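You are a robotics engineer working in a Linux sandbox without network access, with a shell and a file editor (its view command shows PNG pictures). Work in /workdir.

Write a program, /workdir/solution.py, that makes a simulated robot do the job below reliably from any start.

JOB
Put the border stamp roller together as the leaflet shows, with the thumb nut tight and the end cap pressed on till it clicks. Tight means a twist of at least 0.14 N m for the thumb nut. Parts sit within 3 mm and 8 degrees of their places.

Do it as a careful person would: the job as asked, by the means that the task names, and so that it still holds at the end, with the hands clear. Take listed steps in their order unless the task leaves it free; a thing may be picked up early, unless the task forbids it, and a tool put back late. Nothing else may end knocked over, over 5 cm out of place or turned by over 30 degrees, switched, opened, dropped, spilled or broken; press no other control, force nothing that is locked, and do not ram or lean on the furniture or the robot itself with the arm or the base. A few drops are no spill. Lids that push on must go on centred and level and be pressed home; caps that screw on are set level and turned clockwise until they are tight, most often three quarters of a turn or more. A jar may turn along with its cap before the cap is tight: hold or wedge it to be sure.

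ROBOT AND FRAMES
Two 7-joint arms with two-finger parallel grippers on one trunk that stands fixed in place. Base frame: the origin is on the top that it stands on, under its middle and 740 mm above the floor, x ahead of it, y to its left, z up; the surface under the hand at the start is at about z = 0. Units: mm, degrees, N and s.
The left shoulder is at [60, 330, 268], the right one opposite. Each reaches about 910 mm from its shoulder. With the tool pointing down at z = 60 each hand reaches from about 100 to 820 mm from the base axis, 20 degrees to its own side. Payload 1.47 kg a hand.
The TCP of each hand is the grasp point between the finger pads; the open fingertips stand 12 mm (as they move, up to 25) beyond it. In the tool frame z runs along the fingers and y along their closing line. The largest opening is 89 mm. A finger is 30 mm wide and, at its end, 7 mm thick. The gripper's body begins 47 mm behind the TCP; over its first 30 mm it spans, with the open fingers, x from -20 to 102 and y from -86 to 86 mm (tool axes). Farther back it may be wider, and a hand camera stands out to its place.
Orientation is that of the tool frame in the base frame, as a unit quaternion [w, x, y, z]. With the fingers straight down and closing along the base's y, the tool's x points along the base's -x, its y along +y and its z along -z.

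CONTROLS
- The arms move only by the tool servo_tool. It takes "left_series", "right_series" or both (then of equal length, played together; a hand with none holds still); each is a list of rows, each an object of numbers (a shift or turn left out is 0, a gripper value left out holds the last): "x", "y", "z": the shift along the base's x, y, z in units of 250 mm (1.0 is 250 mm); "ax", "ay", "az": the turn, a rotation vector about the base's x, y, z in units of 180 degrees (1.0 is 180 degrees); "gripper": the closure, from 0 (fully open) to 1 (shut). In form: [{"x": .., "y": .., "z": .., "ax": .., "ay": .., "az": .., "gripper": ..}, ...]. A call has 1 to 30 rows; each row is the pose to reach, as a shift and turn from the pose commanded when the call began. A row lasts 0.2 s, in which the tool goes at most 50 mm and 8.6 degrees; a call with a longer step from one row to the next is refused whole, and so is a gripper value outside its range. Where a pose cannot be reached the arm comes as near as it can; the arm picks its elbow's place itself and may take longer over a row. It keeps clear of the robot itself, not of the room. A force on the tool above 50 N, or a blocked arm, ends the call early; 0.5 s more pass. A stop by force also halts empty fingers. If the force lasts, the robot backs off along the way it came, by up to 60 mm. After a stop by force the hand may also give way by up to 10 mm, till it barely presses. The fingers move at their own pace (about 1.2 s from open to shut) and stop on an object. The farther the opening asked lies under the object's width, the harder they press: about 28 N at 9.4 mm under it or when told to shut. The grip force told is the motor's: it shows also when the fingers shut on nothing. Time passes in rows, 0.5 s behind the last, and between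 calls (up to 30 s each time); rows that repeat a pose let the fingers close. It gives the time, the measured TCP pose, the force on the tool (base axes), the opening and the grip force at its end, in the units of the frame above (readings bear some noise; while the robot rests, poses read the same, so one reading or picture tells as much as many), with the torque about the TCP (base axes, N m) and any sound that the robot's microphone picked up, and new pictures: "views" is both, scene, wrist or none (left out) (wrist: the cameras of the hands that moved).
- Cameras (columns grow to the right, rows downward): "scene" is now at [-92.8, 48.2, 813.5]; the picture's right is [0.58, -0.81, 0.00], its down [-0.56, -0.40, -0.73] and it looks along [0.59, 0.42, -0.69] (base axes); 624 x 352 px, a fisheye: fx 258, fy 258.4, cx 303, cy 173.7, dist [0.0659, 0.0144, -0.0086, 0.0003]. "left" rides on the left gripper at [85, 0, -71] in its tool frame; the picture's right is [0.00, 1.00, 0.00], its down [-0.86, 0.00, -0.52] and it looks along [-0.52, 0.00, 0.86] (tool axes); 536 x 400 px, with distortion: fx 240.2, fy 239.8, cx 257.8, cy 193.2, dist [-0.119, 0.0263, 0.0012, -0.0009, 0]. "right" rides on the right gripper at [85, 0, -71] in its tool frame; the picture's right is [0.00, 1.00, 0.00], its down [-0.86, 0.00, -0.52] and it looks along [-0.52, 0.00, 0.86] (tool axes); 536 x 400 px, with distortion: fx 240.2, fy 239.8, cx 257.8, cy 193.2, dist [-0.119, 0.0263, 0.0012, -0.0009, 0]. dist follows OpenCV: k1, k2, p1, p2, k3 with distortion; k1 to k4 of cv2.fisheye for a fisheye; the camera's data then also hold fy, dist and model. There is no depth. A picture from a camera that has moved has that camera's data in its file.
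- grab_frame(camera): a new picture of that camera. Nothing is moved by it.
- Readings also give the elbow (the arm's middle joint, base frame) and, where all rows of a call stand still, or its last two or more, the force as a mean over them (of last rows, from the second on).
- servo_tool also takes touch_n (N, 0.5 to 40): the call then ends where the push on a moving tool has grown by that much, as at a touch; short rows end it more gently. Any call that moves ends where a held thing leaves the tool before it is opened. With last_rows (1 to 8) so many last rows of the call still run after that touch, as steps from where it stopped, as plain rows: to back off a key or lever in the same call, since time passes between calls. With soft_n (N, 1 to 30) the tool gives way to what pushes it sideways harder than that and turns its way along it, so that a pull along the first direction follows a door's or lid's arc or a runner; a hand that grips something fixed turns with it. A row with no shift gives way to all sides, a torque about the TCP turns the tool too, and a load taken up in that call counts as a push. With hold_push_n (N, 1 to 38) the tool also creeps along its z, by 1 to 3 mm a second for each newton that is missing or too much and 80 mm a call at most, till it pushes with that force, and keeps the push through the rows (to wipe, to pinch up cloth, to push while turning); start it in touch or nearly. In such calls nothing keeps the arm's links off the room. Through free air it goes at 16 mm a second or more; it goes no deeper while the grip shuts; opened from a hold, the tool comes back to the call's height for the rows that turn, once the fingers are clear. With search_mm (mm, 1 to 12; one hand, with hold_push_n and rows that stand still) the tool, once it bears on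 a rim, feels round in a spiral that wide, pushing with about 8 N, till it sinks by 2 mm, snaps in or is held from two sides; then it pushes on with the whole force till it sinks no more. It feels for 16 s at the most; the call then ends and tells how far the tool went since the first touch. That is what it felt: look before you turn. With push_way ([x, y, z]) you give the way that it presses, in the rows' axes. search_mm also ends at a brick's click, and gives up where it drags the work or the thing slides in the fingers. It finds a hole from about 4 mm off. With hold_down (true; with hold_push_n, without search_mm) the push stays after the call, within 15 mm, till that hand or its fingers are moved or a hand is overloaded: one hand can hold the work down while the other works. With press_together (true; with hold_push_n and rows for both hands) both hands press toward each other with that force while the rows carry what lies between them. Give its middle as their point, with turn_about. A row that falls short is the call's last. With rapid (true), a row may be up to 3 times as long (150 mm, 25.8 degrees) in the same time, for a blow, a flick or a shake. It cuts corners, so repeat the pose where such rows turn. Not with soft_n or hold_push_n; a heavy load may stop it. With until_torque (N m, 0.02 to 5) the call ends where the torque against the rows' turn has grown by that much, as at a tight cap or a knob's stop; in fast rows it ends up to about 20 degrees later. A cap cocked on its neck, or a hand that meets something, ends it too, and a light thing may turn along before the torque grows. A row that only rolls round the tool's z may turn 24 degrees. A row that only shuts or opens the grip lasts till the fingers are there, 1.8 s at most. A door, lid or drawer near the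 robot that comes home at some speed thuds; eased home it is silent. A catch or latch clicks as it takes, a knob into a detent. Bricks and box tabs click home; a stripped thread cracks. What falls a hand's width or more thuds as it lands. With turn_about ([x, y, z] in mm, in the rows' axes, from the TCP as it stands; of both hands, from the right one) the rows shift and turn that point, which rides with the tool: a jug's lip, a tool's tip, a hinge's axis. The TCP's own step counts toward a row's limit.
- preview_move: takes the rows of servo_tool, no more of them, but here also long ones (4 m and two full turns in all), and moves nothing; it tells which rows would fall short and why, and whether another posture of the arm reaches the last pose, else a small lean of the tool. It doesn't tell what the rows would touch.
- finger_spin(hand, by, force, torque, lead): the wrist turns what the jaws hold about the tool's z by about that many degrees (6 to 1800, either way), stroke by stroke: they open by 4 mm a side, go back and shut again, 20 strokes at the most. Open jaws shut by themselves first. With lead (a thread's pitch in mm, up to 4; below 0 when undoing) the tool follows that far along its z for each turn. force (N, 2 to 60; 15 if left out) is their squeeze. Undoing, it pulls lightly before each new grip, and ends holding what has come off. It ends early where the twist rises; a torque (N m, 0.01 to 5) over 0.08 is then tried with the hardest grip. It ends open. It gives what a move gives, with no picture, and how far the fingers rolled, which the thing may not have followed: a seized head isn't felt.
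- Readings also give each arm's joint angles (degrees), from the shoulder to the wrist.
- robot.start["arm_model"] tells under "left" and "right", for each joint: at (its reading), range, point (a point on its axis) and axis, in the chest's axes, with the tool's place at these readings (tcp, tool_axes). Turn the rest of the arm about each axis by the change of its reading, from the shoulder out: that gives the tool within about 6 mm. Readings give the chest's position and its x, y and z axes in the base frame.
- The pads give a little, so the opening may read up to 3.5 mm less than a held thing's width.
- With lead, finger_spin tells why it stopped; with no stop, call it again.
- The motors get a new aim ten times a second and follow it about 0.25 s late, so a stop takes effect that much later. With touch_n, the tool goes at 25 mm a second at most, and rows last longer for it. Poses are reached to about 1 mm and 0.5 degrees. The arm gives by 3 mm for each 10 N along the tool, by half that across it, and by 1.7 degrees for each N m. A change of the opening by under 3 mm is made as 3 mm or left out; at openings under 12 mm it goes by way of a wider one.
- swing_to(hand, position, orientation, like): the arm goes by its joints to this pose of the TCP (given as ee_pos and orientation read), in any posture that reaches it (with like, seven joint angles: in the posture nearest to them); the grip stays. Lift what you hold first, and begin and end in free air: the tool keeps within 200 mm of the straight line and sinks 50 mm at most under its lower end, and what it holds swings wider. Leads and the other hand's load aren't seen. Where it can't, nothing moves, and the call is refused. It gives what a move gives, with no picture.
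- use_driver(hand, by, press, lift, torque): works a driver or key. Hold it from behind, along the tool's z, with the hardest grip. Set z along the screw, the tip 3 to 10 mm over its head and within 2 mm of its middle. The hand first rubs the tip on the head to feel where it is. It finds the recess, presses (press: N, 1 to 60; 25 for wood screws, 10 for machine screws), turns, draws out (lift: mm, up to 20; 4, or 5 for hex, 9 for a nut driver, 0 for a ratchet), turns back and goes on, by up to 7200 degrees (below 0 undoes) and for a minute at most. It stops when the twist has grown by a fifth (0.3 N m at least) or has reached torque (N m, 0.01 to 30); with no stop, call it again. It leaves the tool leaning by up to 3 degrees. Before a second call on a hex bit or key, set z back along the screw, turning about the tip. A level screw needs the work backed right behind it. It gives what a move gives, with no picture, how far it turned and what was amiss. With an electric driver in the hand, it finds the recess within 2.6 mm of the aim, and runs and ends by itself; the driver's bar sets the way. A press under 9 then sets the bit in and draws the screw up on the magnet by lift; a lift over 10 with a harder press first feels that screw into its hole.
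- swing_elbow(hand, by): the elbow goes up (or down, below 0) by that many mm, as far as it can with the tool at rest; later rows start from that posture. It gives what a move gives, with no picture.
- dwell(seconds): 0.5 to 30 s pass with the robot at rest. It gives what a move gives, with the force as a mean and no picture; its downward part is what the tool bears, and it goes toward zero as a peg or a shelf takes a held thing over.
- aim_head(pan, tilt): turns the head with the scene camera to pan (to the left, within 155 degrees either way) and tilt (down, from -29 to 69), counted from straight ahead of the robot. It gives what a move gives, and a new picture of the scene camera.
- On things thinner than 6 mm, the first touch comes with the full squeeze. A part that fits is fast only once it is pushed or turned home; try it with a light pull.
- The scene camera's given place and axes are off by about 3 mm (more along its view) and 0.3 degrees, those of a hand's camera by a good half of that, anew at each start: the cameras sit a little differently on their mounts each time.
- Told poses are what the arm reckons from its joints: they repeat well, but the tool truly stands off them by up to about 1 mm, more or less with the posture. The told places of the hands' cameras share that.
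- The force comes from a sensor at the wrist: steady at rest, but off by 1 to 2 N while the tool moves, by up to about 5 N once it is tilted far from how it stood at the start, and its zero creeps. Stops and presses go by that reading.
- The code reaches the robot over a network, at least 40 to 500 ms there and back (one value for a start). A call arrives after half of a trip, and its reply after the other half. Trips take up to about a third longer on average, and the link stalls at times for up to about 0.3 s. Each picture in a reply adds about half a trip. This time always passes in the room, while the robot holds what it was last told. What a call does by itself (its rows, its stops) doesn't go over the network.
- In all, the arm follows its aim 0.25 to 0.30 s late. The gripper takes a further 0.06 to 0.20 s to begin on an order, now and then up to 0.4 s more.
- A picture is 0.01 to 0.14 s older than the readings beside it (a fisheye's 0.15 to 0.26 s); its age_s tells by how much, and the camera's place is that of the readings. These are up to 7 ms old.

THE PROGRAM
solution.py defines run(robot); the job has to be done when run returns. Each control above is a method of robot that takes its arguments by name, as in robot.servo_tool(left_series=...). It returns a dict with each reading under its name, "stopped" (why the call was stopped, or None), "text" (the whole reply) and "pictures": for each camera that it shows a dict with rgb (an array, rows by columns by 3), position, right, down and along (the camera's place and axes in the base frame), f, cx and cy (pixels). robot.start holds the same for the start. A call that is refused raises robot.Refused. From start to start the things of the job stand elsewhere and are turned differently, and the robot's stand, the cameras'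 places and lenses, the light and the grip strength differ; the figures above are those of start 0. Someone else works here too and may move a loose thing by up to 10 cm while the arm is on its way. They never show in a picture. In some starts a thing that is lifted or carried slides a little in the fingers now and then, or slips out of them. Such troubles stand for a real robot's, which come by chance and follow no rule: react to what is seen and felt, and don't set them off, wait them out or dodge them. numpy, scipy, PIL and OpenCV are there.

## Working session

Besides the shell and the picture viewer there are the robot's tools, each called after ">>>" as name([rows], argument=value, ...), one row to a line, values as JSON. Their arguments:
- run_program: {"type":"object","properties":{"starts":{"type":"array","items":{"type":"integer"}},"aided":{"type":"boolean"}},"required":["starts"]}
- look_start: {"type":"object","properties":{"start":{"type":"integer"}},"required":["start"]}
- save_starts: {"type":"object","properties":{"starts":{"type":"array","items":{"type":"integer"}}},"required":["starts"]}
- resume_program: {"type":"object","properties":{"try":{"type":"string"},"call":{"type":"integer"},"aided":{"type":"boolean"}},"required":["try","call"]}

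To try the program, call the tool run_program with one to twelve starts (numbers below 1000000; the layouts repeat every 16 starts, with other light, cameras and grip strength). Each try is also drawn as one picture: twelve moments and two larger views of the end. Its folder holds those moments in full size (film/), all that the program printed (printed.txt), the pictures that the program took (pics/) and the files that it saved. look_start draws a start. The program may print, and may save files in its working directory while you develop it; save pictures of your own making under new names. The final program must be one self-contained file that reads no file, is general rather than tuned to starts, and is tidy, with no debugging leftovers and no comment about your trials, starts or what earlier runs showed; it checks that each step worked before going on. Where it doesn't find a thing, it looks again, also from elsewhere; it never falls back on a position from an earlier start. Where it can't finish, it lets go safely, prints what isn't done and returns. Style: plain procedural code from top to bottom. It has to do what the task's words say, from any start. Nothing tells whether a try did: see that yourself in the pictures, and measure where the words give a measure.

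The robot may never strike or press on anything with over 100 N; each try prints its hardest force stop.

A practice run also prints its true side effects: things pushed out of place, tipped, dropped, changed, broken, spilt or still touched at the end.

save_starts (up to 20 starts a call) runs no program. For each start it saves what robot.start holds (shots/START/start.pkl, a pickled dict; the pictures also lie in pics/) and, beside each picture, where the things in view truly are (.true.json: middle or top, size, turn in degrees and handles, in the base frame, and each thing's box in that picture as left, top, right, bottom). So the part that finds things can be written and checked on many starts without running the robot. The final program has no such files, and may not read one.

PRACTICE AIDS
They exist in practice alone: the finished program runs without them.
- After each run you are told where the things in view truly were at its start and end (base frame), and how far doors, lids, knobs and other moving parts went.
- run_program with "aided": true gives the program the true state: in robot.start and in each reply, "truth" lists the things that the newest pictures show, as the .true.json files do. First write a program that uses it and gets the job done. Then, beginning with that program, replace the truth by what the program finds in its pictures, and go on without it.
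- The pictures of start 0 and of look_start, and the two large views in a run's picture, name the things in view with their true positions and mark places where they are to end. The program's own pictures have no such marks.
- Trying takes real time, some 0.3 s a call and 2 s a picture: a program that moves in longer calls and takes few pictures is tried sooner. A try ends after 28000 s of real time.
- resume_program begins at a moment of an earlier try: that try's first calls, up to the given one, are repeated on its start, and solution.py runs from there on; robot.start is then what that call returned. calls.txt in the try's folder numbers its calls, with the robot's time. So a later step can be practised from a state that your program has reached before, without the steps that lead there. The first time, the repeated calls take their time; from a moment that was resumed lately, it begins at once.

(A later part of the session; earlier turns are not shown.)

```bash
cd /workdir && cat src/a_base.py src/b_see.py
```

```text
"""Put the border stamp roller together with the left arm and its hand camera.

Lengths are in mm, angles in degrees and places in the base frame. The hand's pose is a
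position, a heading (the way its camera faces, seen from above) and a lean (how far the
fingers point toward that heading). A thing's pose is a pair (origin, axes). A step that
goes wrong raises RuntimeError and is then tried again from a fresh look.
"""
import itertools

import cv2
import numpy as np
from scipy import ndimage
from scipy.optimize import least_squares
from scipy.spatial.transform import Rotation

# The robot.
UP = np.array([0.0, 0.0, 1.0])
SHOULDER = np.array([60.0, 330.0, 268.0])
RIGHT_SHOULDER = np.array([60.0, -330.0, 268.0])
RIGHT_REST = np.array([250.0, -520.0, 340.0])
COLUMNS = [((60, 330), 66, 235), ((60, -330), 95, 215), ((0, 0), 80, 190)]  # place, radius, berth
FULL_OPENING = 89.0
LOOK_HEIGHT = 122.0
LEAN_RANGE = (-60.0, 34.0)

# Colours: the hues and least saturation of each, and how tall things of that colour stand.
(TABLE, GREEN, YELLOW, WOOD, BOARD, RED, NAVY, BLUE, SHEET, TEAL,
 WHITE, DARK, OTHER, UNSEEN) = range(14)
HUES = [(TABLE, 203, 268, 0.0), (GREEN, 210, 252, 0.40), (YELLOW, 264, 290, 0.27),
        (WOOD, 290, 308, 0.25), (BOARD, 308, 336, 0.15), (RED, 336, 361, 0.30),
        (NAVY, 70, 113, 0.22), (BLUE, 113, 150, 0.20), (SHEET, 150, 172, 0.10),
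        (TEAL, 172, 203, 0.16)]
TALL = np.array([0, 25, 36, 36, 11, 28, 72, 25, 11, 6, 20, 20, 20, 255], np.uint8)

# The parts. A profile lists (radius, height above the middle) of what has the part's colour;
# a band is the stretch of the axis that the fingers can hold; a gap is left under their tips.
WHEEL = dict(radius=26.0, height=14.0, profile=[(23.8, 7)], band=(-7, 7), gap=2.0, sided=False)
PARTS = {
    'green wheel': dict(WHEEL, colours=[GREEN]),
    'yellow wheel': dict(WHEEL, colours=[YELLOW]),
    'blue wheel': dict(WHEEL, colours=[BLUE]),
    'spacer': dict(colours=[WHITE], radius=11.0, height=10.0, band=(-5, 5), gap=2.0,
                   sided=False, profile=[(11, -5), (11, 5)]),
    'thumb nut': dict(colours=[DARK, WHITE], radius=14.0, height=17.0, band=(-3.5, 8.5), gap=5.0,
                      sided=True, profile=[(14, -3.5), (14, 8.5)]),
    'ink roller': dict(colours=[NAVY], radius=14.0, height=62.0, band=(-31, 31), gap=33.0,
                       sided=False, profile=[(14, -31), (14, 31)]),
    'end cap': dict(colours=[RED], radius=9.0, height=18.0, band=(-9, 5), gap=2.0, sided=True,
                    profile=[(9, -9), (9, 3.6), (7.9, 6.3), (4.9, 8.3), (1, 9)]),
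}

# The frame: its origin is under the outer axle and its x axis runs toward the handle.
INNER_AXLE = 41.5
BRACKET = 97.0
HANDLE_END = 199.0
AXLE_TIP = 81.0
PLATE_TOP = 4.0
PLATE_SIDE = ([(-20 * np.cos(a), 20 * np.sin(a)) for a in np.linspace(0, np.pi / 2, 10)]
              + [(INNER_AXLE, 22.0), (92.0, 15.6)])
HANDLE_HEIGHT = 36.0
HANDLE_PROFILE = [(8.0, 104), (11.5, 130), (12.3, 160), (11.9, 185), (10.3, 194)]

# The leaflet's steps: the part, its axle, and the heights of the part's underside when it is
# safely on that axle and when it has come to rest there.
STEPS = [('green wheel', 0.0, 58.0, 6.0), ('spacer', 0.0, 58.0, 20.0),
         ('yellow wheel', 0.0, 58.0, 30.0), ('spacer', 0.0, 58.0, 44.0),
         ('blue wheel', 0.0, 60.0, 54.0), ('thumb nut', 0.0, 77.0, 75.0),
         ('ink roller', INNER_AXLE, 40.0, 6.0), ('end cap', INNER_AXLE, 73.0, 69.0)]
THREAD_START = 75.0
THREAD_PITCH = 1.0
THREAD_TURN = 2150.0
TIGHT = 0.14

# The map of the table: its corner, the size of a cell and the number of cells.
MAP_CORNER = np.array([-200.0, -700.0])
CELL = 2.0
MAP_SHAPE = (500, 950)

job = {}


# ---------------------------------------------------------------- geometry

def wrap(angle):
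    return (angle + 180.0) % 360.0 - 180.0


def unit(heading):
    angle = np.radians(heading)
    return np.stack([np.cos(angle), np.sin(angle), 0.0 * angle], -1)


def bearing(vector):
    return np.degrees(np.arctan2(vector[..., 1], vector[..., 0]))


def apart(a, b):
    """Distance as seen from above."""
    return np.linalg.norm(np.asarray(a)[..., :2] - np.asarray(b)[..., :2], axis=-1)


def at_height(point, height):
    return np.array([point[0], point[1], height], float)


def excess(value):
    return np.maximum(value, 0.0)


def turn(vector):
    return Rotation.from_rotvec(vector, degrees=True).as_matrix()


def tool_axes(heading, lean):
    ahead, sine, cosine = unit(heading), np.sin(np.radians(lean)), np.cos(np.radians(lean))
    return np.column_stack([-cosine * ahead - sine * UP, unit(heading + 90),
                            sine * ahead - cosine * UP])


def to_base(pose, points):
    return np.asarray(points) @ pose[1].T + pose[0]


def to_own(pose, points):
    return (np.asarray(points) - pose[0]) @ pose[1]


def grid(*values):
    return np.stack(np.meshgrid(*values, indexing='ij'), -1).reshape(-1, len(values)).astype(float)


def rings(profile, count=48):
    circle = unit(np.arange(count) * 360.0 / count)
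    return np.concatenate([radius * circle + height * UP for radius, height in profile])


def part_body(name, margin=0.0):
    """Points on the two ends of a part, about its middle."""
    part = PARTS[name]
    return rings([(radius, end * (part['height'] / 2 + margin)) for end in (-1, 1)
                  for radius in np.linspace(0, part['radius'] + margin, 3)], 24)


def half_height(part, upness):
    """How far a part reaches below its middle; upness is the vertical share of its axis."""
    return abs(upness) * part['height'] / 2 + part['radius'] * np.sqrt(excess(1 - upness ** 2))


def fingertip(opening):
    """How far the fingertips stand beyond the TCP; they swing on 55 mm links."""
    return np.sqrt(55.0 ** 2 - (opening / 2 - 9.0) ** 2) - 30.0


def finger_points(opening):
    inner, tip, across = opening / 2, fingertip(opening), np.linspace(-15, 15, 7)
    return np.concatenate([grid(across, inner + np.array([0, 4, 7.5]), [tip]),
                           grid(across, inner + np.array([0, 11, 15]), tip - np.array([9, 25, 42])),
                           grid([-13, 13], [inner + 15, inner + 28], [tip - 54]),
                           grid([-7, 7], [20, 56 + 0.68 * inner], [tip - 75])])


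def hand_points(opening):
    """Points on the fingers, palm, camera and wrist, in the tool frame."""
    finger = finger_points(opening)
    return np.concatenate([finger, finger * [1, -1, 1],
                           grid([-20, 5, 30], np.linspace(-52, 52, 7), [-47, -75]),
                           grid([-58, -35], [-18, 0, 18], [-80, -125]),
                           grid([75, 92], [-16, 0, 16], [-65]), grid([105], [-16, 0, 16], [-88]),
                           grid([-42, 42], [-45, 0, 45], [-160, -210, -260])])


# ---------------------------------------------------------------- pictures

def project(view, points):
    local = to_own(view['pose'], points)
    x, y = np.moveaxis(local[..., :2] / np.maximum(local[..., 2:], 1.0), -1, 0).clip(-4, 4)
    k1, k2, p1, p2, k3 = view['dist']
    r2 = x * x + y * y
    scale = 1 + r2 * (k1 + r2 * (k2 + r2 * k3))
    scale = np.where(r2 < 4, scale, 1.0)
    bent = np.stack([x * scale + 2 * p1 * x * y + p2 * (r2 + 2 * x * x),
                     y * scale + 2 * p2 * x * y + p1 * (r2 + 2 * y * y)], -1)
    return bent * view['focal'] + view['middle']


def ray(view, pixel):
    """The line of sight through a pixel, one unit deep along the camera's axis."""
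    bent = ((pixel - view['middle']) / view['focal']).reshape(1, 1, 2)
    x, y = cv2.undistortPoints(bent, np.eye(3), view['dist'])[0, 0]
    return view['pose'][1] @ [x, y, 1.0]


def point_seen(view, pixel, height):
    origin, sight = view['pose'][0], ray(view, pixel)
    return origin + sight * (height - origin[2]) / min(sight[2], -0.05)


def sample(image, pixels):
    """An image's values at these pixels; beyond it, those of its border."""
    pixels = np.rint(pixels).astype(int)
    return image[pixels[..., 1].clip(0, image.shape[0] - 1), pixels[..., 0].clip(0, image.shape[1] - 1)]


def fill_hull(image, pixels, value):
    cv2.fillConvexPoly(image, cv2.convexHull(np.rint(pixels).astype(np.int32)), int(value))


def surroundings(layer):
    return cv2.medianBlur(np.uint8(np.clip(50 * layer + 128.5, 0, 255)), 61) / 50 - 2.56


def sort_colours(rgb):
    """Each pixel's colour, judged against the green table top, and the pale spots."""
    logs = np.log(cv2.GaussianBlur(rgb, (0, 0), 0.8) + 12)
    red, blue, light = logs[..., 0] - logs[..., 1], logs[..., 2] - logs[..., 1], logs.mean(2)
    greenish = ((red + blue < -0.15) & (abs(red + 0.08) < 0.2) & (abs(blue + 0.22) < 0.2)
                & (light > 4.2))
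    greenish[300:] = False
    if greenish.sum() > 5000:
        job['table tones'].append([np.median(layer[greenish]) for layer in (red, blue, light)])
    tones = np.array(job['table tones'] or [(-0.08, -0.19, 5.0)])
    red = red - np.median(tones[:, 0]) - 0.11
    blue = blue - np.median(tones[:, 1]) - 0.14
    light = light - tones[-1, 2]
    hue, saturation = np.degrees(np.arctan2(blue, red)) % 360, np.hypot(red, blue)
    colours = np.full(hue.shape, OTHER, np.uint8)
    for colour, low, high, least in HUES:
        colours[(hue >= low) & (hue < high) & (saturation > least)] = colour
    grey = (abs(red + blue) < 0.11) & (abs(red - blue - 0.04) < 0.25)
    colours[grey] = np.where(light[grey] > 0.05, WHITE, DARK)
    relief, warmth = light - surroundings(light), red - blue
    pale = (relief > 0.12) & (abs(red + blue + 0.05) < 0.3) & (abs(warmth - 0.2) < 0.45)
    glare = (cv2.blur(1.0 * (colours == BOARD), (61, 61)) > 0.25) & (warmth > 0.35 * surroundings(warmth))
    colours[(relief < -0.5) & np.isin(colours, [TABLE, OTHER])] = DARK
    colours[glare & (warmth > 0.08) & (abs(relief) < 0.3) & (colours >= WHITE)] = BOARD
    return colours, pale


def corrected(view, mount):
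    """The view with the camera shifted and turned on its mount."""
    origin, axes = view['told pose']
    return dict(view, pose=(origin + axes @ mount[:3], axes @ turn(mount[3:6])))


def make_view(picture, opening):
    rgb = picture['rgb'].astype(np.float32)
    axes = Rotation.from_matrix(np.column_stack([picture[k] for k in ('right', 'down', 'along')]))
    colours, pale = sort_colours(rgb)
    view = corrected({'told pose': (np.array(picture['position'], float), axes.as_matrix()),
                      'focal': np.array([picture['f'], picture['fy']]),
                      'middle': np.array([picture['cx'], picture['cy']]),
                      'dist': np.array(picture['dist'], float),
                      'tones': 3 * rgb - 2 * rgb.mean(2, keepdims=True),
                      'colours': colours}, job['mount'])
    for side in (1, -1):
        finger = to_base(tool_pose(), finger_points(opening) * [1.15, side, 1])
        fill_hull(colours, project(view, finger), UNSEEN)
    colours[0] = colours[int(picture['cy']) + 150:] = colours[:, 0] = colours[:, -1] = UNSEEN
    view['masks'] = {name: np.isin(colours, part['colours']) for name, part in PARTS.items()}
    view['masks'].update(frame=colours == TEAL, handle=np.isin(colours, [YELLOW, WOOD, BOARD]),
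                         spacer=pale & (colours != UNSEEN))
    return view


def take_view():
    """A view from the hand camera; a washed-out picture is taken once more."""
    for _ in range(2):
        picture = job['robot'].grab_frame(camera='left')['pictures']['left']
        if np.median(picture['rgb'][:300, :, 1]) < 205:
            break
    return make_view(picture, job['reading']['left_opening'])


def blobs(view, name):
    """Patches that may be this thing, as (score, pixel, place)."""
    if name == 'frame':
        area, height = 3600.0, 8.0
    else:
        radius, height = PARTS[name]['radius'], PARTS[name]['height'] / 2
        area = np.pi * radius * max(radius, height)
    colours, mask = view['colours'], view['masks'][name].astype(np.uint8)
    typical = np.isin(colours, [DARK, YELLOW, WOOD]) if name == 'thumb nut' else mask
    mask = cv2.morphologyEx(mask, cv2.MORPH_OPEN, np.ones((3, 3), np.uint8))
    found = []
    for contour in cv2.findContours(mask, cv2.RETR_LIST, cv2.CHAIN_APPROX_NONE)[0]:
        hull = cv2.convexHull(contour)
        moments = cv2.moments(hull)
        if moments['m00'] < 40 or cv2.contourArea(contour, True) > 0:
            continue
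        pixel = np.array([moments['m10'], moments['m01']]) / moments['m00']
        place = point_seen(view, pixel, height)
        sight = to_own(view['pose'], place)
        size = moments['m00'] * sight[2] ** 3 / np.linalg.norm(sight) / view['focal'].prod() / area
        if not 0.3 < size < 4 or apart(place, view['pose'][0]) > 1.3 * view['pose'][0][2]:
            continue
        spokes = contour[:, 0] - pixel
        outward = spokes / (np.linalg.norm(spokes, axis=1, keepdims=True) + 1e-6)
        around = sample(colours, pixel + spokes + outward * np.array([4, 8, 12])[:, None, None])
        around = around[around != UNSEEN]
        ground = (np.isin(around, [TABLE, BOARD, SHEET] + [RED] * ('wheel' in name)).sum()
                  + 0.5 * np.isin(around, [TEAL, GREEN, YELLOW, BLUE, NAVY, OTHER]).sum()
                  - 0.5 * np.sum(around == WHITE)) / (len(around) + 1)
        within = sample(typical, pixel + spokes * np.array([0.55, 0.75])[:, None, None])
        score = (ground * within.mean() ** 0.5 * cv2.contourArea(contour) / moments['m00']
                 * min(1.0, size / 0.7, 1.6 / size))
        if name == 'spacer' and sample(typical, pixel):
            score *= 0.75
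        if score > 0.15:
            found.append((score, pixel, place))
    return found


# ---------------------------------------------------------------- fitting outlines

def outline(view, pose, corners, count):
    """Evenly spaced points on the outline of a convex body, and its normals in the picture."""
    pixels = project(view, to_base(pose, corners))
    order = cv2.convexHull(pixels.astype(np.float32), returnPoints=False)[:, 0]
    order = np.append(order, order[0])
    sides = np.diff(pixels[order], axis=0)
    lengths = np.linalg.norm(sides, axis=1) + 1e-9
    run = np.append(0, np.cumsum(lengths))
    stations = (np.arange(count) + 0.5) * run[-1] / count
    points = np.column_stack([np.interp(stations, run, column) for column in corners[order].T])
    side = np.searchsorted(run, stations) - 1
    return points, sides[side, ::-1] * [1, -1] / lengths[side, None]


def find_edges(view, name, pixels, normals, reach):
    """Seek a thing's edge along each normal: offsets, weights and visibility."""
    offsets = np.arange(-reach - 3, reach + 3.1, 0.25)
    lines = (pixels[:, None] + normals[:, None] * offsets[:, None]).astype(np.float32)
    tones = cv2.remap(view['tones'], lines, None, cv2.INTER_CUBIC)
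    slope = np.linalg.norm(ndimage.gaussian_filter1d(tones, 2.5, axis=1, order=1), axis=2)
    slope *= slope == ndimage.maximum_filter1d(slope, 3, axis=1)
    colours, inside = sample(view['colours'], lines), sample(view['masks'][name], lines)
    outside = colours == TABLE if name == 'frame' else ~inside & (colours != UNSEEN)
    before, after = (ndimage.uniform_filter1d(1.0 * side, 9, axis=1) for side in (inside, outside))
    gate, slope = before[:, 4:-20] * after[:, 20:-4], slope[:, 12:-12]
    rows, best = np.arange(len(pixels)), np.argmax(gate ** 2 * np.sqrt(slope), axis=1)
    weights = (gate[rows, best] > 0.3) * np.minimum(slope[rows, best] / 8, 1.0)
    middle = len(offsets) // 2
    visible = (colours[:, middle - 8:middle + 9] != UNSEEN).all(1)
    return offsets[12:-12][best], weights * visible, visible


def part_shape(name, axes, middle=(0, 0, 0), covers=()):
    """A shape is a name, corners, and the bodies that may hide it.

    Of a spacer, only the half that faces the light stands out.
    """
    corners = rings(PARTS[name]['profile'])
    return name, (corners[corners @ axes[2] > -1] if name == 'spacer' else corners) + middle, covers


def match_edges(views, shapes, pose, reach):
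    matches = []
    for view, (name, corners, covers) in itertools.product(views, shapes):
        points, normals = outline(view, pose, corners, 120 if name == 'frame' else 60)
        pixels = project(view, to_base(pose, points))
        for cover in covers:
            hull = cv2.convexHull(project(view, to_base(pose, cover)).astype(np.float32))
            bare = [cv2.pointPolygonTest(hull, pixel, True) < -2 for pixel in pixels.tolist()]
            points, normals, pixels = points[bare], normals[bare], pixels[bare]
        if len(points):
            offsets, weights, visible = find_edges(view, name, pixels, normals, reach)
            matches.append(dict(view=view, points=points, normals=normals, weights=weights,
                                visible=visible, offsets=offsets,
                                edges=pixels + normals * offsets[:, None]))
    return matches


def agreement(views, shapes, pose):
    """The share of the outlines that lies on matching edges in the pictures."""
    matches = match_edges(views, shapes, pose, 3)
    close = sum(np.sum((m['weights'] > 0.1) / (1 + (m['offsets'] / 1.2) ** 4)) for m in matches)
    return close / sum(max(m['visible'].sum(), 0.5 * len(m['visible'])) for m in matches)


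def nudged(pose, change):
    return pose[0] + change[:3], turn(change[3:]) @ pose[1]


def edge_errors(matches, pose):
    return np.concatenate([np.sum((m['edges'] - project(m['view'], to_base(pose, m['points'])))
                                  * m['normals'], axis=1) for m in matches])


def fit(views, shapes, pose, freedoms, reaches=(8, 6, 4, 3, 2)):
    """Pull the shapes onto the edges. Each row of freedoms is a shift and a turn they may make."""
    for reach in reaches:
        matches = match_edges(views, shapes, pose, reach)
        weights = np.concatenate([m['weights'] for m in matches])
        errors = edge_errors(matches, pose)
        slopes = np.column_stack([10 * (errors - edge_errors(matches, nudged(pose, 0.1 * freedom)))
                                  for freedom in freedoms])
        change = np.zeros(len(freedoms))
        for scale in np.geomspace(reach, reach / 5, 6):
            weighted = slopes.T * weights / (1 + ((errors - slopes @ change) / scale) ** 2)
            change = np.linalg.solve(weighted @ slopes + 0.02 * np.eye(len(change)),
                                     weighted @ errors)
        pose = nudged(pose, change @ freedoms)
    return pose


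def crossing(views, pixels):
    """The point nearest to the lines of sight through these pixels."""
    sights = [ray(view, pixel) for view, pixel in zip(views, pixels)]
    across = [np.eye(3) - np.outer(sight, sight) / (sight @ sight) for sight in sights]
    return np.linalg.lstsq(sum(across), sum(a @ view['pose'][0] for a, view in zip(across, views)),
                           rcond=None)[0]


def collar_down(views, pose):
    """The nut's pose, turned end for end if its brass collar shows on the other side."""
    flipped = (to_base(pose, [0, 0, 5]), pose[1] @ turn([180, 0, 0]))
    collar = rings([(7, -6), (6, -8.5)], 24)
    brass = [np.mean([np.isin(sample(view['colours'], project(view, to_base(option, collar))),
                              [YELLOW, WOOD]) for view in views]) + 0.08 * option[1][2, 2]
             for option in (pose, flipped)]
    return pose if brass[0] >= brass[1] else flipped


def fit_part(views, name, middle):
    """How the part stands or lies about this point, and how well that agrees with the views.

    Standing and lying level are likelier than leaning, and so is resting on the table.
    """
    part, free, options = PARTS[name], np.eye(6), []
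    guesses = [np.eye(3)] + [turn([180, 0, 0])] * part['sided']
    for axes in guesses + [turn(90 * unit(heading)) for heading in range(0, 360, 45)]:
        shapes = [part_shape(name, axes)]
        pose = fit(views, shapes, (middle - axes @ shapes[0][1].mean(0), axes), free[:3], (8, 5))
        level = fit(views, shapes, pose, free[[0, 1, 2, 5]])
        for pose, doubt in ((level, 0.0), (fit(views, shapes, level, free), 0.15)):
            if 'wheel' not in name or pose[1][:, 2] @ (views[1]['pose'][0] - pose[0]) > 0:
                quality = agreement(views, shapes, pose)
                sunk = excess(half_height(part, pose[1][2, 2]) - pose[0][2] - 3)
                options.append((quality - doubt - 0.03 * sunk + 0.03 * axes[2, 2], quality, pose))
    _, quality, pose = max(options, key=lambda option: option[0])
    if name == 'thumb nut':
        pose = collar_down(views, pose)
    for floor in (0.0, 10.0):
        resting = at_height(pose[0], floor + half_height(part, pose[1][2, 2]))
        if abs(resting[2] - pose[0][2]) < 3.5:
            pose = fit(views, [part_shape(name, pose[1])], (resting, pose[1]), free[:2], (3, 2))
    return pose, quality


def home(step):
    """Where the middle of a step's part belongs, in the frame's own axes."""
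    name, axle, _, underside = step
    return np.array([axle, 0.0, underside + PARTS[name]['height'] / 2])


def frame_shapes(pose):
    """The frame's plate and handle, and the topmost wheel on it."""
    held = [to_own(pose, to_base(tool_pose(), job['held']['body']))] if job['held'] else []
    stack = [part_body(step[0]) + home(step) for step in job['mounted']]
    plate = [(x, y * side, z) for x, y in PLATE_SIDE for side in (1, -1) for z in (0, PLATE_TOP)]
    bracket = grid(BRACKET + np.array([-4, 9]), [-11, 11], [0, 48])
    wheels = [part_shape(step[0], pose[1], home(step), held + stack[index + 1:])
              for index, step in enumerate(job['mounted']) if 'wheel' in step[0]]
    return [('frame', np.array(plate), held + stack + [bracket]),
            ('handle', rings(HANDLE_PROFILE)[:, ::-1] + HANDLE_HEIGHT * UP, held + stack + [bracket]),
            *wheels[-1:]]


def fit_frame(view, pose):
    """The frame's pose near this one, and how well it agrees with the view."""
    pose = fit([view], frame_shapes(pose), pose, np.eye(6)[[0, 1, 5]], (12, 8, 5, 3, 2))
    return pose, agreement([view], frame_shapes(pose), pose)


def search_frame(view, place):
    """The rough pose of the frame whose plate shows about this place, from its colours."""
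    marks = [(grid(range(-10, 91, 20), [-12, 12], [PLATE_TOP]), [TEAL], 1.0),
             (grid([-12, 0, 12], [-12, 12], [PLATE_TOP]), [GREEN, YELLOW, BLUE, RED], 1.0),
             (grid(range(120, 191, 14), [0], [36]), [WOOD, YELLOW], 1.5),
             (grid([40, 65, 90], [-29, 29], [0]), [TABLE], 0.5),
             (np.array([(-36, 0, 0), (HANDLE_END + 12, 0, 36)]), [TABLE], 1.0),
             (np.array([(BRACKET, 0, 46)]), [TEAL], 2.0)]
    shifts = grid(np.arange(-85, -9, 4), np.arange(-20, 21, 4), [0])
    best = (-1.0, None)
    for heading in range(0, 360, 4):
        axes = turn(heading * UP)
        origins = at_height(place, 0) + shifts @ axes.T
        score = 0.0
        for points, colours, weight in marks:
            seen = sample(view['colours'], project(view, origins[:, None] + points @ axes.T))
            score = score + weight * (np.isin(seen, colours) + 0.4 * (seen == UNSEEN)).sum(1)
        if score.max() > best[0]:
            best = (score.max(), (origins[score > score.max() - 0.1].mean(0), axes))
    return best[1]
```

```bash
cd /workdir && cat src/c_map.py src/d_move.py
```

```text
# ---------------------------------------------------------------- what stands where

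def cells(points):
    index = np.rint((np.asarray(points)[..., :2] - MAP_CORNER) / CELL).astype(int)
    return index[..., 0].clip(0, MAP_SHAPE[0] - 1), index[..., 1].clip(0, MAP_SHAPE[1] - 1)


def patch(place, reach):
    """The square of the map about a place, and the table points of its cells."""
    place = np.asarray(place[:2])
    (left, low), (right, high) = cells(place - reach), cells(place + reach)
    window = np.s_[left:right + 1, low:high + 1]
    flat = np.dstack(np.mgrid[window]) * CELL + MAP_CORNER
    return window, np.dstack([flat, np.zeros(flat.shape[:2])])


def stamp(heights, place, radius, height):
    window, points = patch(place, radius)
    heights[window] = np.maximum(heights[window], height * (apart(points, place) <= radius))


def clearance(area):
    """How far each cell of an area of the map lies from that area's edge."""
    return cv2.distanceTransform(area.astype(np.uint8), cv2.DIST_L2, 3).clip(0, 500) * CELL


def vacate(place, radius):
    """Note that the thing which stood here has been taken up."""
    window, points = patch(place, radius)
    job['ground'][window][apart(points, place) <= radius] = 0


def remember(view):
    """Enter the free table and the things that a view shows."""
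    origin = view['pose'][0]
    window, points = patch(origin, 1.25 * origin[2])
    regions = ndimage.label(ndimage.binary_opening(np.isin(view['colours'], [TABLE, BOARD, SHEET])))[0]
    flat = (regions > 0) & (np.bincount(regions.ravel())[regions] > 1500)
    seen = sample(np.where(flat, TALL[view['colours']], 255), project(view, points))
    job['ground'][window] = np.minimum(job['ground'][window], seen)
    for name, sightings in job['sightings'].items():
        for score, _, place in blobs(view, name):
            beside_robot = all(apart(place, column) > radius for column, radius, _ in COLUMNS)
            if beside_robot and -20 < place[0] < 680 and apart(place, SHOULDER) < 850:
                sightings.append((score - np.linalg.norm(place - origin) / 2500, place))


def forget(name, place):
    job['sightings'][name] = [sighting for sighting in job['sightings'][name]
                              if apart(sighting[1], place) > (70 if name == 'frame' else 24)]


def likeliest(name):
    """The best place to look for a thing; places where it was sought in vain count less."""
    ranked = [(score - 0.15 * sum(apart(place, miss) < 25 for miss in job['misses'][name]), place)
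              for score, place in job['sightings'][name]]
    return max(ranked, key=lambda entry: entry[0], default=(-9.0, None))


def stamp_frame(heights):
    frame = job['frame']
    posts = [(0, 5, AXLE_TIP + 3), (INNER_AXLE, 4, AXLE_TIP + 3)]
    posts += [(x, 12, 49) for x in np.arange(BRACKET + 6, HANDLE_END - 5, 6)]
    posts += [(axle, PARTS[name]['radius'], underside + PARTS[name]['height'])
              for name, axle, _, underside in job['mounted']]
    for x, radius, height in posts:
        stamp(heights, to_base(frame, [x, 0, 0]), radius, height)


def obstacles():
    """A cautious map of heights. Wide unknown areas rise as steeply as the leaflets do."""
    ground = job['ground']
    unknown = clearance(ground == 255)
    wide = clearance(unknown < 45) < 66
    heights = np.maximum(36.0 * (ground > 0), wide * np.minimum(2.1 * unknown, 235.0))
    for place, radius, _ in COLUMNS:
        window, points = patch(place, radius + 70)
        heights[window] = np.minimum(heights[window], 36.0)
    score, roller = likeliest('ink roller')
    if score > 0.4:
        stamp(heights, roller, 22, 72)
    if job['frame'] is not None:
        stamp_frame(heights)
    elif likeliest('frame')[0] > 0.3:
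        stamp(heights, likeliest('frame')[1], 70, AXLE_TIP + 3)
    return heights


def obstacles_near(view, name, pose):
    """The map of heights with the surroundings of a part taken from a close view of it."""
    part, heights = PARTS[name], obstacles()
    colours = view['colours'].copy()
    fill_hull(colours, project(view, to_base(pose, part_body(name, 1.5))), TABLE)
    tall = ndimage.grey_opening(TALL[colours], size=(3, 3))
    window, points = patch(pose[0], 70)
    underside = excess(pose[0][2] - half_height(part, pose[1][2, 2]))
    seen = sample(tall, project(view, points + min(underside, 10) * UP))
    keep = (seen == 255) | ((heights[window] > 36) & (seen > 0))
    heights[window] = np.where(keep, heights[window], seen)
    if job['frame'] is not None:
        stamp_frame(heights)
    return heights


def widened(heights, margin):
    size = 2 * int(margin / CELL) + 1
    return cv2.dilate(heights, cv2.getStructuringElement(cv2.MORPH_ELLIPSE, (size, size)))


def depth_in(heights, points):
    """How far the deepest of these points lies under the map; below 0 if all are clear."""
    return np.max(heights[cells(points)] - points[..., 2], axis=-1)


def twist_of(position, heading):
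    """The angle of the wrist's last joint with the fingers down."""
    return wrap(heading - bearing(position - SHOULDER) - 180)


def strain(position, heading, lean):
    """About how many mm a hand pose lies outside what the arm does with ease, elbow up."""
    axes = tool_axes(heading, lean)
    fingers, forearm = axes[:, 2], unit(bearing(position - SHOULDER)) - UP
    for _ in range(4):
        offset = forearm - fingers * (forearm @ fingers)
        wrist = position - 247 * fingers - 76 * offset / (np.linalg.norm(offset) + 1e-9)
        reach, span = apart(wrist, SHOULDER), np.linalg.norm(wrist - SHOULDER)
        slope = (np.arctan2(wrist[2] - SHOULDER[2], reach) - np.radians(12.75)
                 - np.arccos(np.clip((span ** 2 + 351 ** 2 - 298 ** 2) / (702 * span), -1, 1)))
        forearm = np.cos(slope) * unit(bearing(wrist - SHOULDER)) + np.sin(slope) * UP
    bend = np.degrees(np.arccos(np.clip(forearm @ fingers, -1, 1)))
    cost = (excess(152 - reach) + excess(span - 622) + 3 * excess(min(22, 6 + abs(lean)) - bend)
            + 100 * excess(-offset @ unit(bearing(position - SHOULDER)))
            + 3 * excess(abs(bearing(offset @ axes)) - 158 - abs(lean) / 8))
    bulges = to_base((position, axes), [(92, 0, -80), (-45, 0, -100), (0, 66, -60), (0, -66, -60)])
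    for place, radius, _ in COLUMNS:
        cost += excess(radius + 26 - apart(bulges, place).min())
        cost += excess(radius + 60 - apart([wrist, position - 247 * fingers], place).min()) * (lean != 0)
    return cost


# ---------------------------------------------------------------- moving

def tool_pose(hand='left'):
    w, x, y, z = job['reading'][hand + '_orientation']
    return (np.array(job['reading'][hand + '_ee_pos'], float),
            Rotation.from_quat([x, y, z, w]).as_matrix())


def hand():
    """The left hand's position, heading and lean."""
    position, axes = tool_pose()
    heading = bearing(axes[:, 1]) - 90
    return position, heading, np.degrees(np.arctan2(axes[:, 2] @ unit(heading), -axes[2, 2]))


def present_twist():
    position, heading, _ = hand()
    joint = job['reading']['left_joint angles'][6]
    return joint + wrap(twist_of(position, heading) - joint)


def row(shift=(0, 0, 0), rotation=(0, 0, 0), opening=None):
    values = np.append(np.divide(shift, 250), np.divide(rotation, 180))
    entries = dict(zip(('x', 'y', 'z', 'ax', 'ay', 'az'), map(float, values)))
    if opening is not None:
        entries['gripper'] = float(np.clip(1 - opening / FULL_OPENING, 0, 1))
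    return entries


def servo(rows, **options):
    """Play rows on the left arm; tells whether they were stopped early."""
    reading = job['reading'] = job['robot'].servo_tool(left_series=rows, **options)
    job['sounds'] += [line for line in reading['text'].splitlines() if line.startswith('heard')]
    held = job['held']
    if held and ('left the tool' in reading['text'] or reading['left_opening'] < held['width'] - 5):
        job['held'] = None
        raise RuntimeError(f"the {held['name']} slipped out of the fingers")
    return bool(reading['stopped'])


def rows_through(path, start):
    """Rows for these hand poses; their turns keep growing past half a circle."""
    rows, last = [], np.zeros(3)
    for stop in path:
        short = Rotation.from_matrix(tool_axes(*stop[3:]) @ start[1].T).as_rotvec(degrees=True)
        ways = np.outer([1, 1 - 360 / (np.linalg.norm(short) + 1e-9)], short)
        last = ways[np.argmin(np.linalg.norm(ways - last, axis=1))]
        rows.append(row(stop[:3] - start[0], last))
    return rows


def reachable(path):
    """Whether the arm could go through these hand poses from where it stands."""
    picks = np.unique(np.linspace(len(path) - 1, 0, 16).astype(int))
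    reply = job['robot'].preview_move(left_series=rows_through(np.array(path)[picks], tool_pose()))
    return 'short by' not in reply['text']


def follow(path, **options):
    """Go through hand poses, one a row; tells whether the hand touched something on the way."""
    start = tool_pose()
    for first in range(0, len(path), 21):
        piece = path[first:first + 21]
        if servo(rows_through(piece, start), **options):
            if not options:
                raise RuntimeError('the hand was stopped on its way')
            return True
        start = (piece[-1][:3], tool_axes(*piece[-1][3:]))
    return False


def paced(path, step):
    """Pick from a fine path the poses that lie one row apart."""
    moves = np.diff(path, axis=0)
    clock = np.append(0, np.cumsum(np.maximum(np.linalg.norm(moves[:, :3], axis=1) / step,
                                              np.linalg.norm(moves[:, 3:], axis=1) / 7.8) + 1e-9))
    ticks = np.linspace(0, clock[-1], int(np.ceil(clock[-1])) + 1)[1:]
    return np.column_stack([np.interp(ticks, clock, column) for column in path.T])


def glide(position, step=30.0, **options):
    """Go straight to a position; a small error in the attitude last aimed at is made good."""
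    origin, heading, lean = hand()
    error = wrap(np.subtract(job['attitude'], (heading, lean)))
    job['attitude'] = (heading, lean) + error * (abs(error).max() < 4)
    return follow(paced(np.array([[*origin, heading, lean], [*position, *job['attitude']]]), step), **options)


def settle_at(position, tolerance=0.45):
    for _ in range(4):
        if apart(hand()[0], position) < tolerance and abs(hand()[0][2] - position[2]) < 1.2:
            return
        glide(position)


def rise(distance):
    glide(hand()[0] + distance * UP, 20)


def set_jaws(opening):
    servo([row(opening=opening)])


def kept_off(points, ends=()):
    """Points brought within easy reach and clear of the columns, no more so than a path's ends."""
    points = np.array(points, float)
    for place, _, berth in COLUMNS:
        berth = min([berth] + [apart(end, place) for end in ends])
        distance = apart(points, place)[..., None] + 1e-6
        points[..., :2] += (points[..., :2] - place) * excess(berth / distance - 1)
    farthest = max([660.0] + [apart(end, SHOULDER) for end in ends])
    return points - unit(bearing(points - SHOULDER)) * excess(apart(points, SHOULDER) - farthest)[..., None]


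def route(position, heading, lean, opening=None, lowest=0.0):
    """The way up, across and down to a hand pose, or to as near above it as the map allows.

    The fingers point straight down on the way across, unless the frame has to be kept level;
    the lean changes where the arm has room for it.
    """
    (origin, old_heading, old_lean), held = hand(), job['held']
    start = kept_off(origin) if abs(old_lean) > 3 else origin
    end = kept_off(position) if abs(lean) > 3 else position
    share = np.linspace(0, 1, 100)
    points = kept_off(start + share[:, None] * (end - start), (start, end))
    sweep = np.unwrap(bearing(np.vstack([origin, points, position]) - SHOULDER), period=360)
    heading = old_heading + sweep[-1] - sweep[0] + twist_of(position, heading) - present_twist()
    sweep = sweep[1:-1] - sweep[1]
    headings = old_heading + sweep + share * (heading - old_heading - sweep[-1])
    between = lean if held and held['name'] == 'frame' else 0.0
    across = np.column_stack([points, headings, between + 0 * share])
    first, last = np.array([*origin, old_heading, old_lean]), np.array([*position, heading, lean])
    path = np.vstack([np.linspace(first, [*start, old_heading, old_lean], 12),
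                      np.linspace([*start, old_heading, old_lean], across[0], 12), across,
                      np.linspace(across[-1], [*end, heading, lean], 12),
                      np.linspace([*end, heading, lean], last, 12)])

    body = [hand_points(job['reading']['left_opening'])]
    body += [hand_points(opening)] if opening is not None else []
    body += [held['body']] if held else []
    body, heights = np.concatenate(body), np.maximum(widened(obstacles(), 10), lowest)
    needed = [stop[2] + 8 + depth_in(heights, to_base((stop[:3], tool_axes(*stop[3:])), body))
              for stop in path]
    last[2] = max(position[2], needed[-1])
    path[:, 2] = np.maximum(path[:, 2], max(needed))
    stops = list(paced(path, 35 if held else 44))
    if path[0, 2] > first[2] + 4:
        stops = [*paced(np.array([first, path[0]]), 30), path[0]] + stops
    if path[-1, 2] > last[2] + 0.5:
        stops += [path[-1], *paced(np.array([path[-1], last]), 30)]
    return stops


def travel(position, heading, lean=0.0, opening=None, lowest=0.0):
    stops = route(position, heading, lean, opening, lowest)
    if not reachable(stops):
        raise RuntimeError('the arm cannot reach its aim')
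    if opening is not None and abs(opening - job['reading']['left_opening']) > 2:
        set_jaws(opening)
    follow(stops)
    job['attitude'] = (heading, lean)
    if (np.linalg.norm(hand()[0] - stops[-1][:3]) > 6
            or abs(wrap(np.subtract(hand()[1:], job['attitude']))).max() > 3):
        raise RuntimeError('the arm fell short of its aim')


def unwind_arm(limit):
    """Bring the arm back to its plain posture if a rolling joint has wandered past the limit."""
    joints = job['reading']['left_joint angles']
    if max(abs(joints[2]), abs(joints[4]) - abs(hand()[2])) > limit:
        twist = np.clip(present_twist(), -120, 120)
        position, heading = at_height(SHOULDER + 290 * unit(-20), 280), 160 + twist
        stops = route(position, heading, 0.0)
        if reachable(stops):
            follow(stops)
        x, y, z, w = Rotation.from_matrix(tool_axes(heading, 0)).as_quat().tolist()
        job['reading'] = job['robot'].swing_to(hand='left', position=position.tolist(),
                                               orientation=[w, x, y, z],
                                               like=[20, -40, 0, 140, 0, 80, float(twist)])


def park_right_arm():
    origin = tool_pose('right')[0]
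    if origin[1] > RIGHT_REST[1]:
        sweep = bearing(RIGHT_REST - RIGHT_SHOULDER) - bearing(origin - RIGHT_SHOULDER)
        count = int(max(np.linalg.norm(RIGHT_REST - origin) / 46, abs(sweep) / 8)) + 1
        job['reading'] = job['robot'].servo_tool(right_series=[
            row(share * (RIGHT_REST - origin), share * sweep * UP)
            for share in np.linspace(0, 1, count + 1)[1:]])
```

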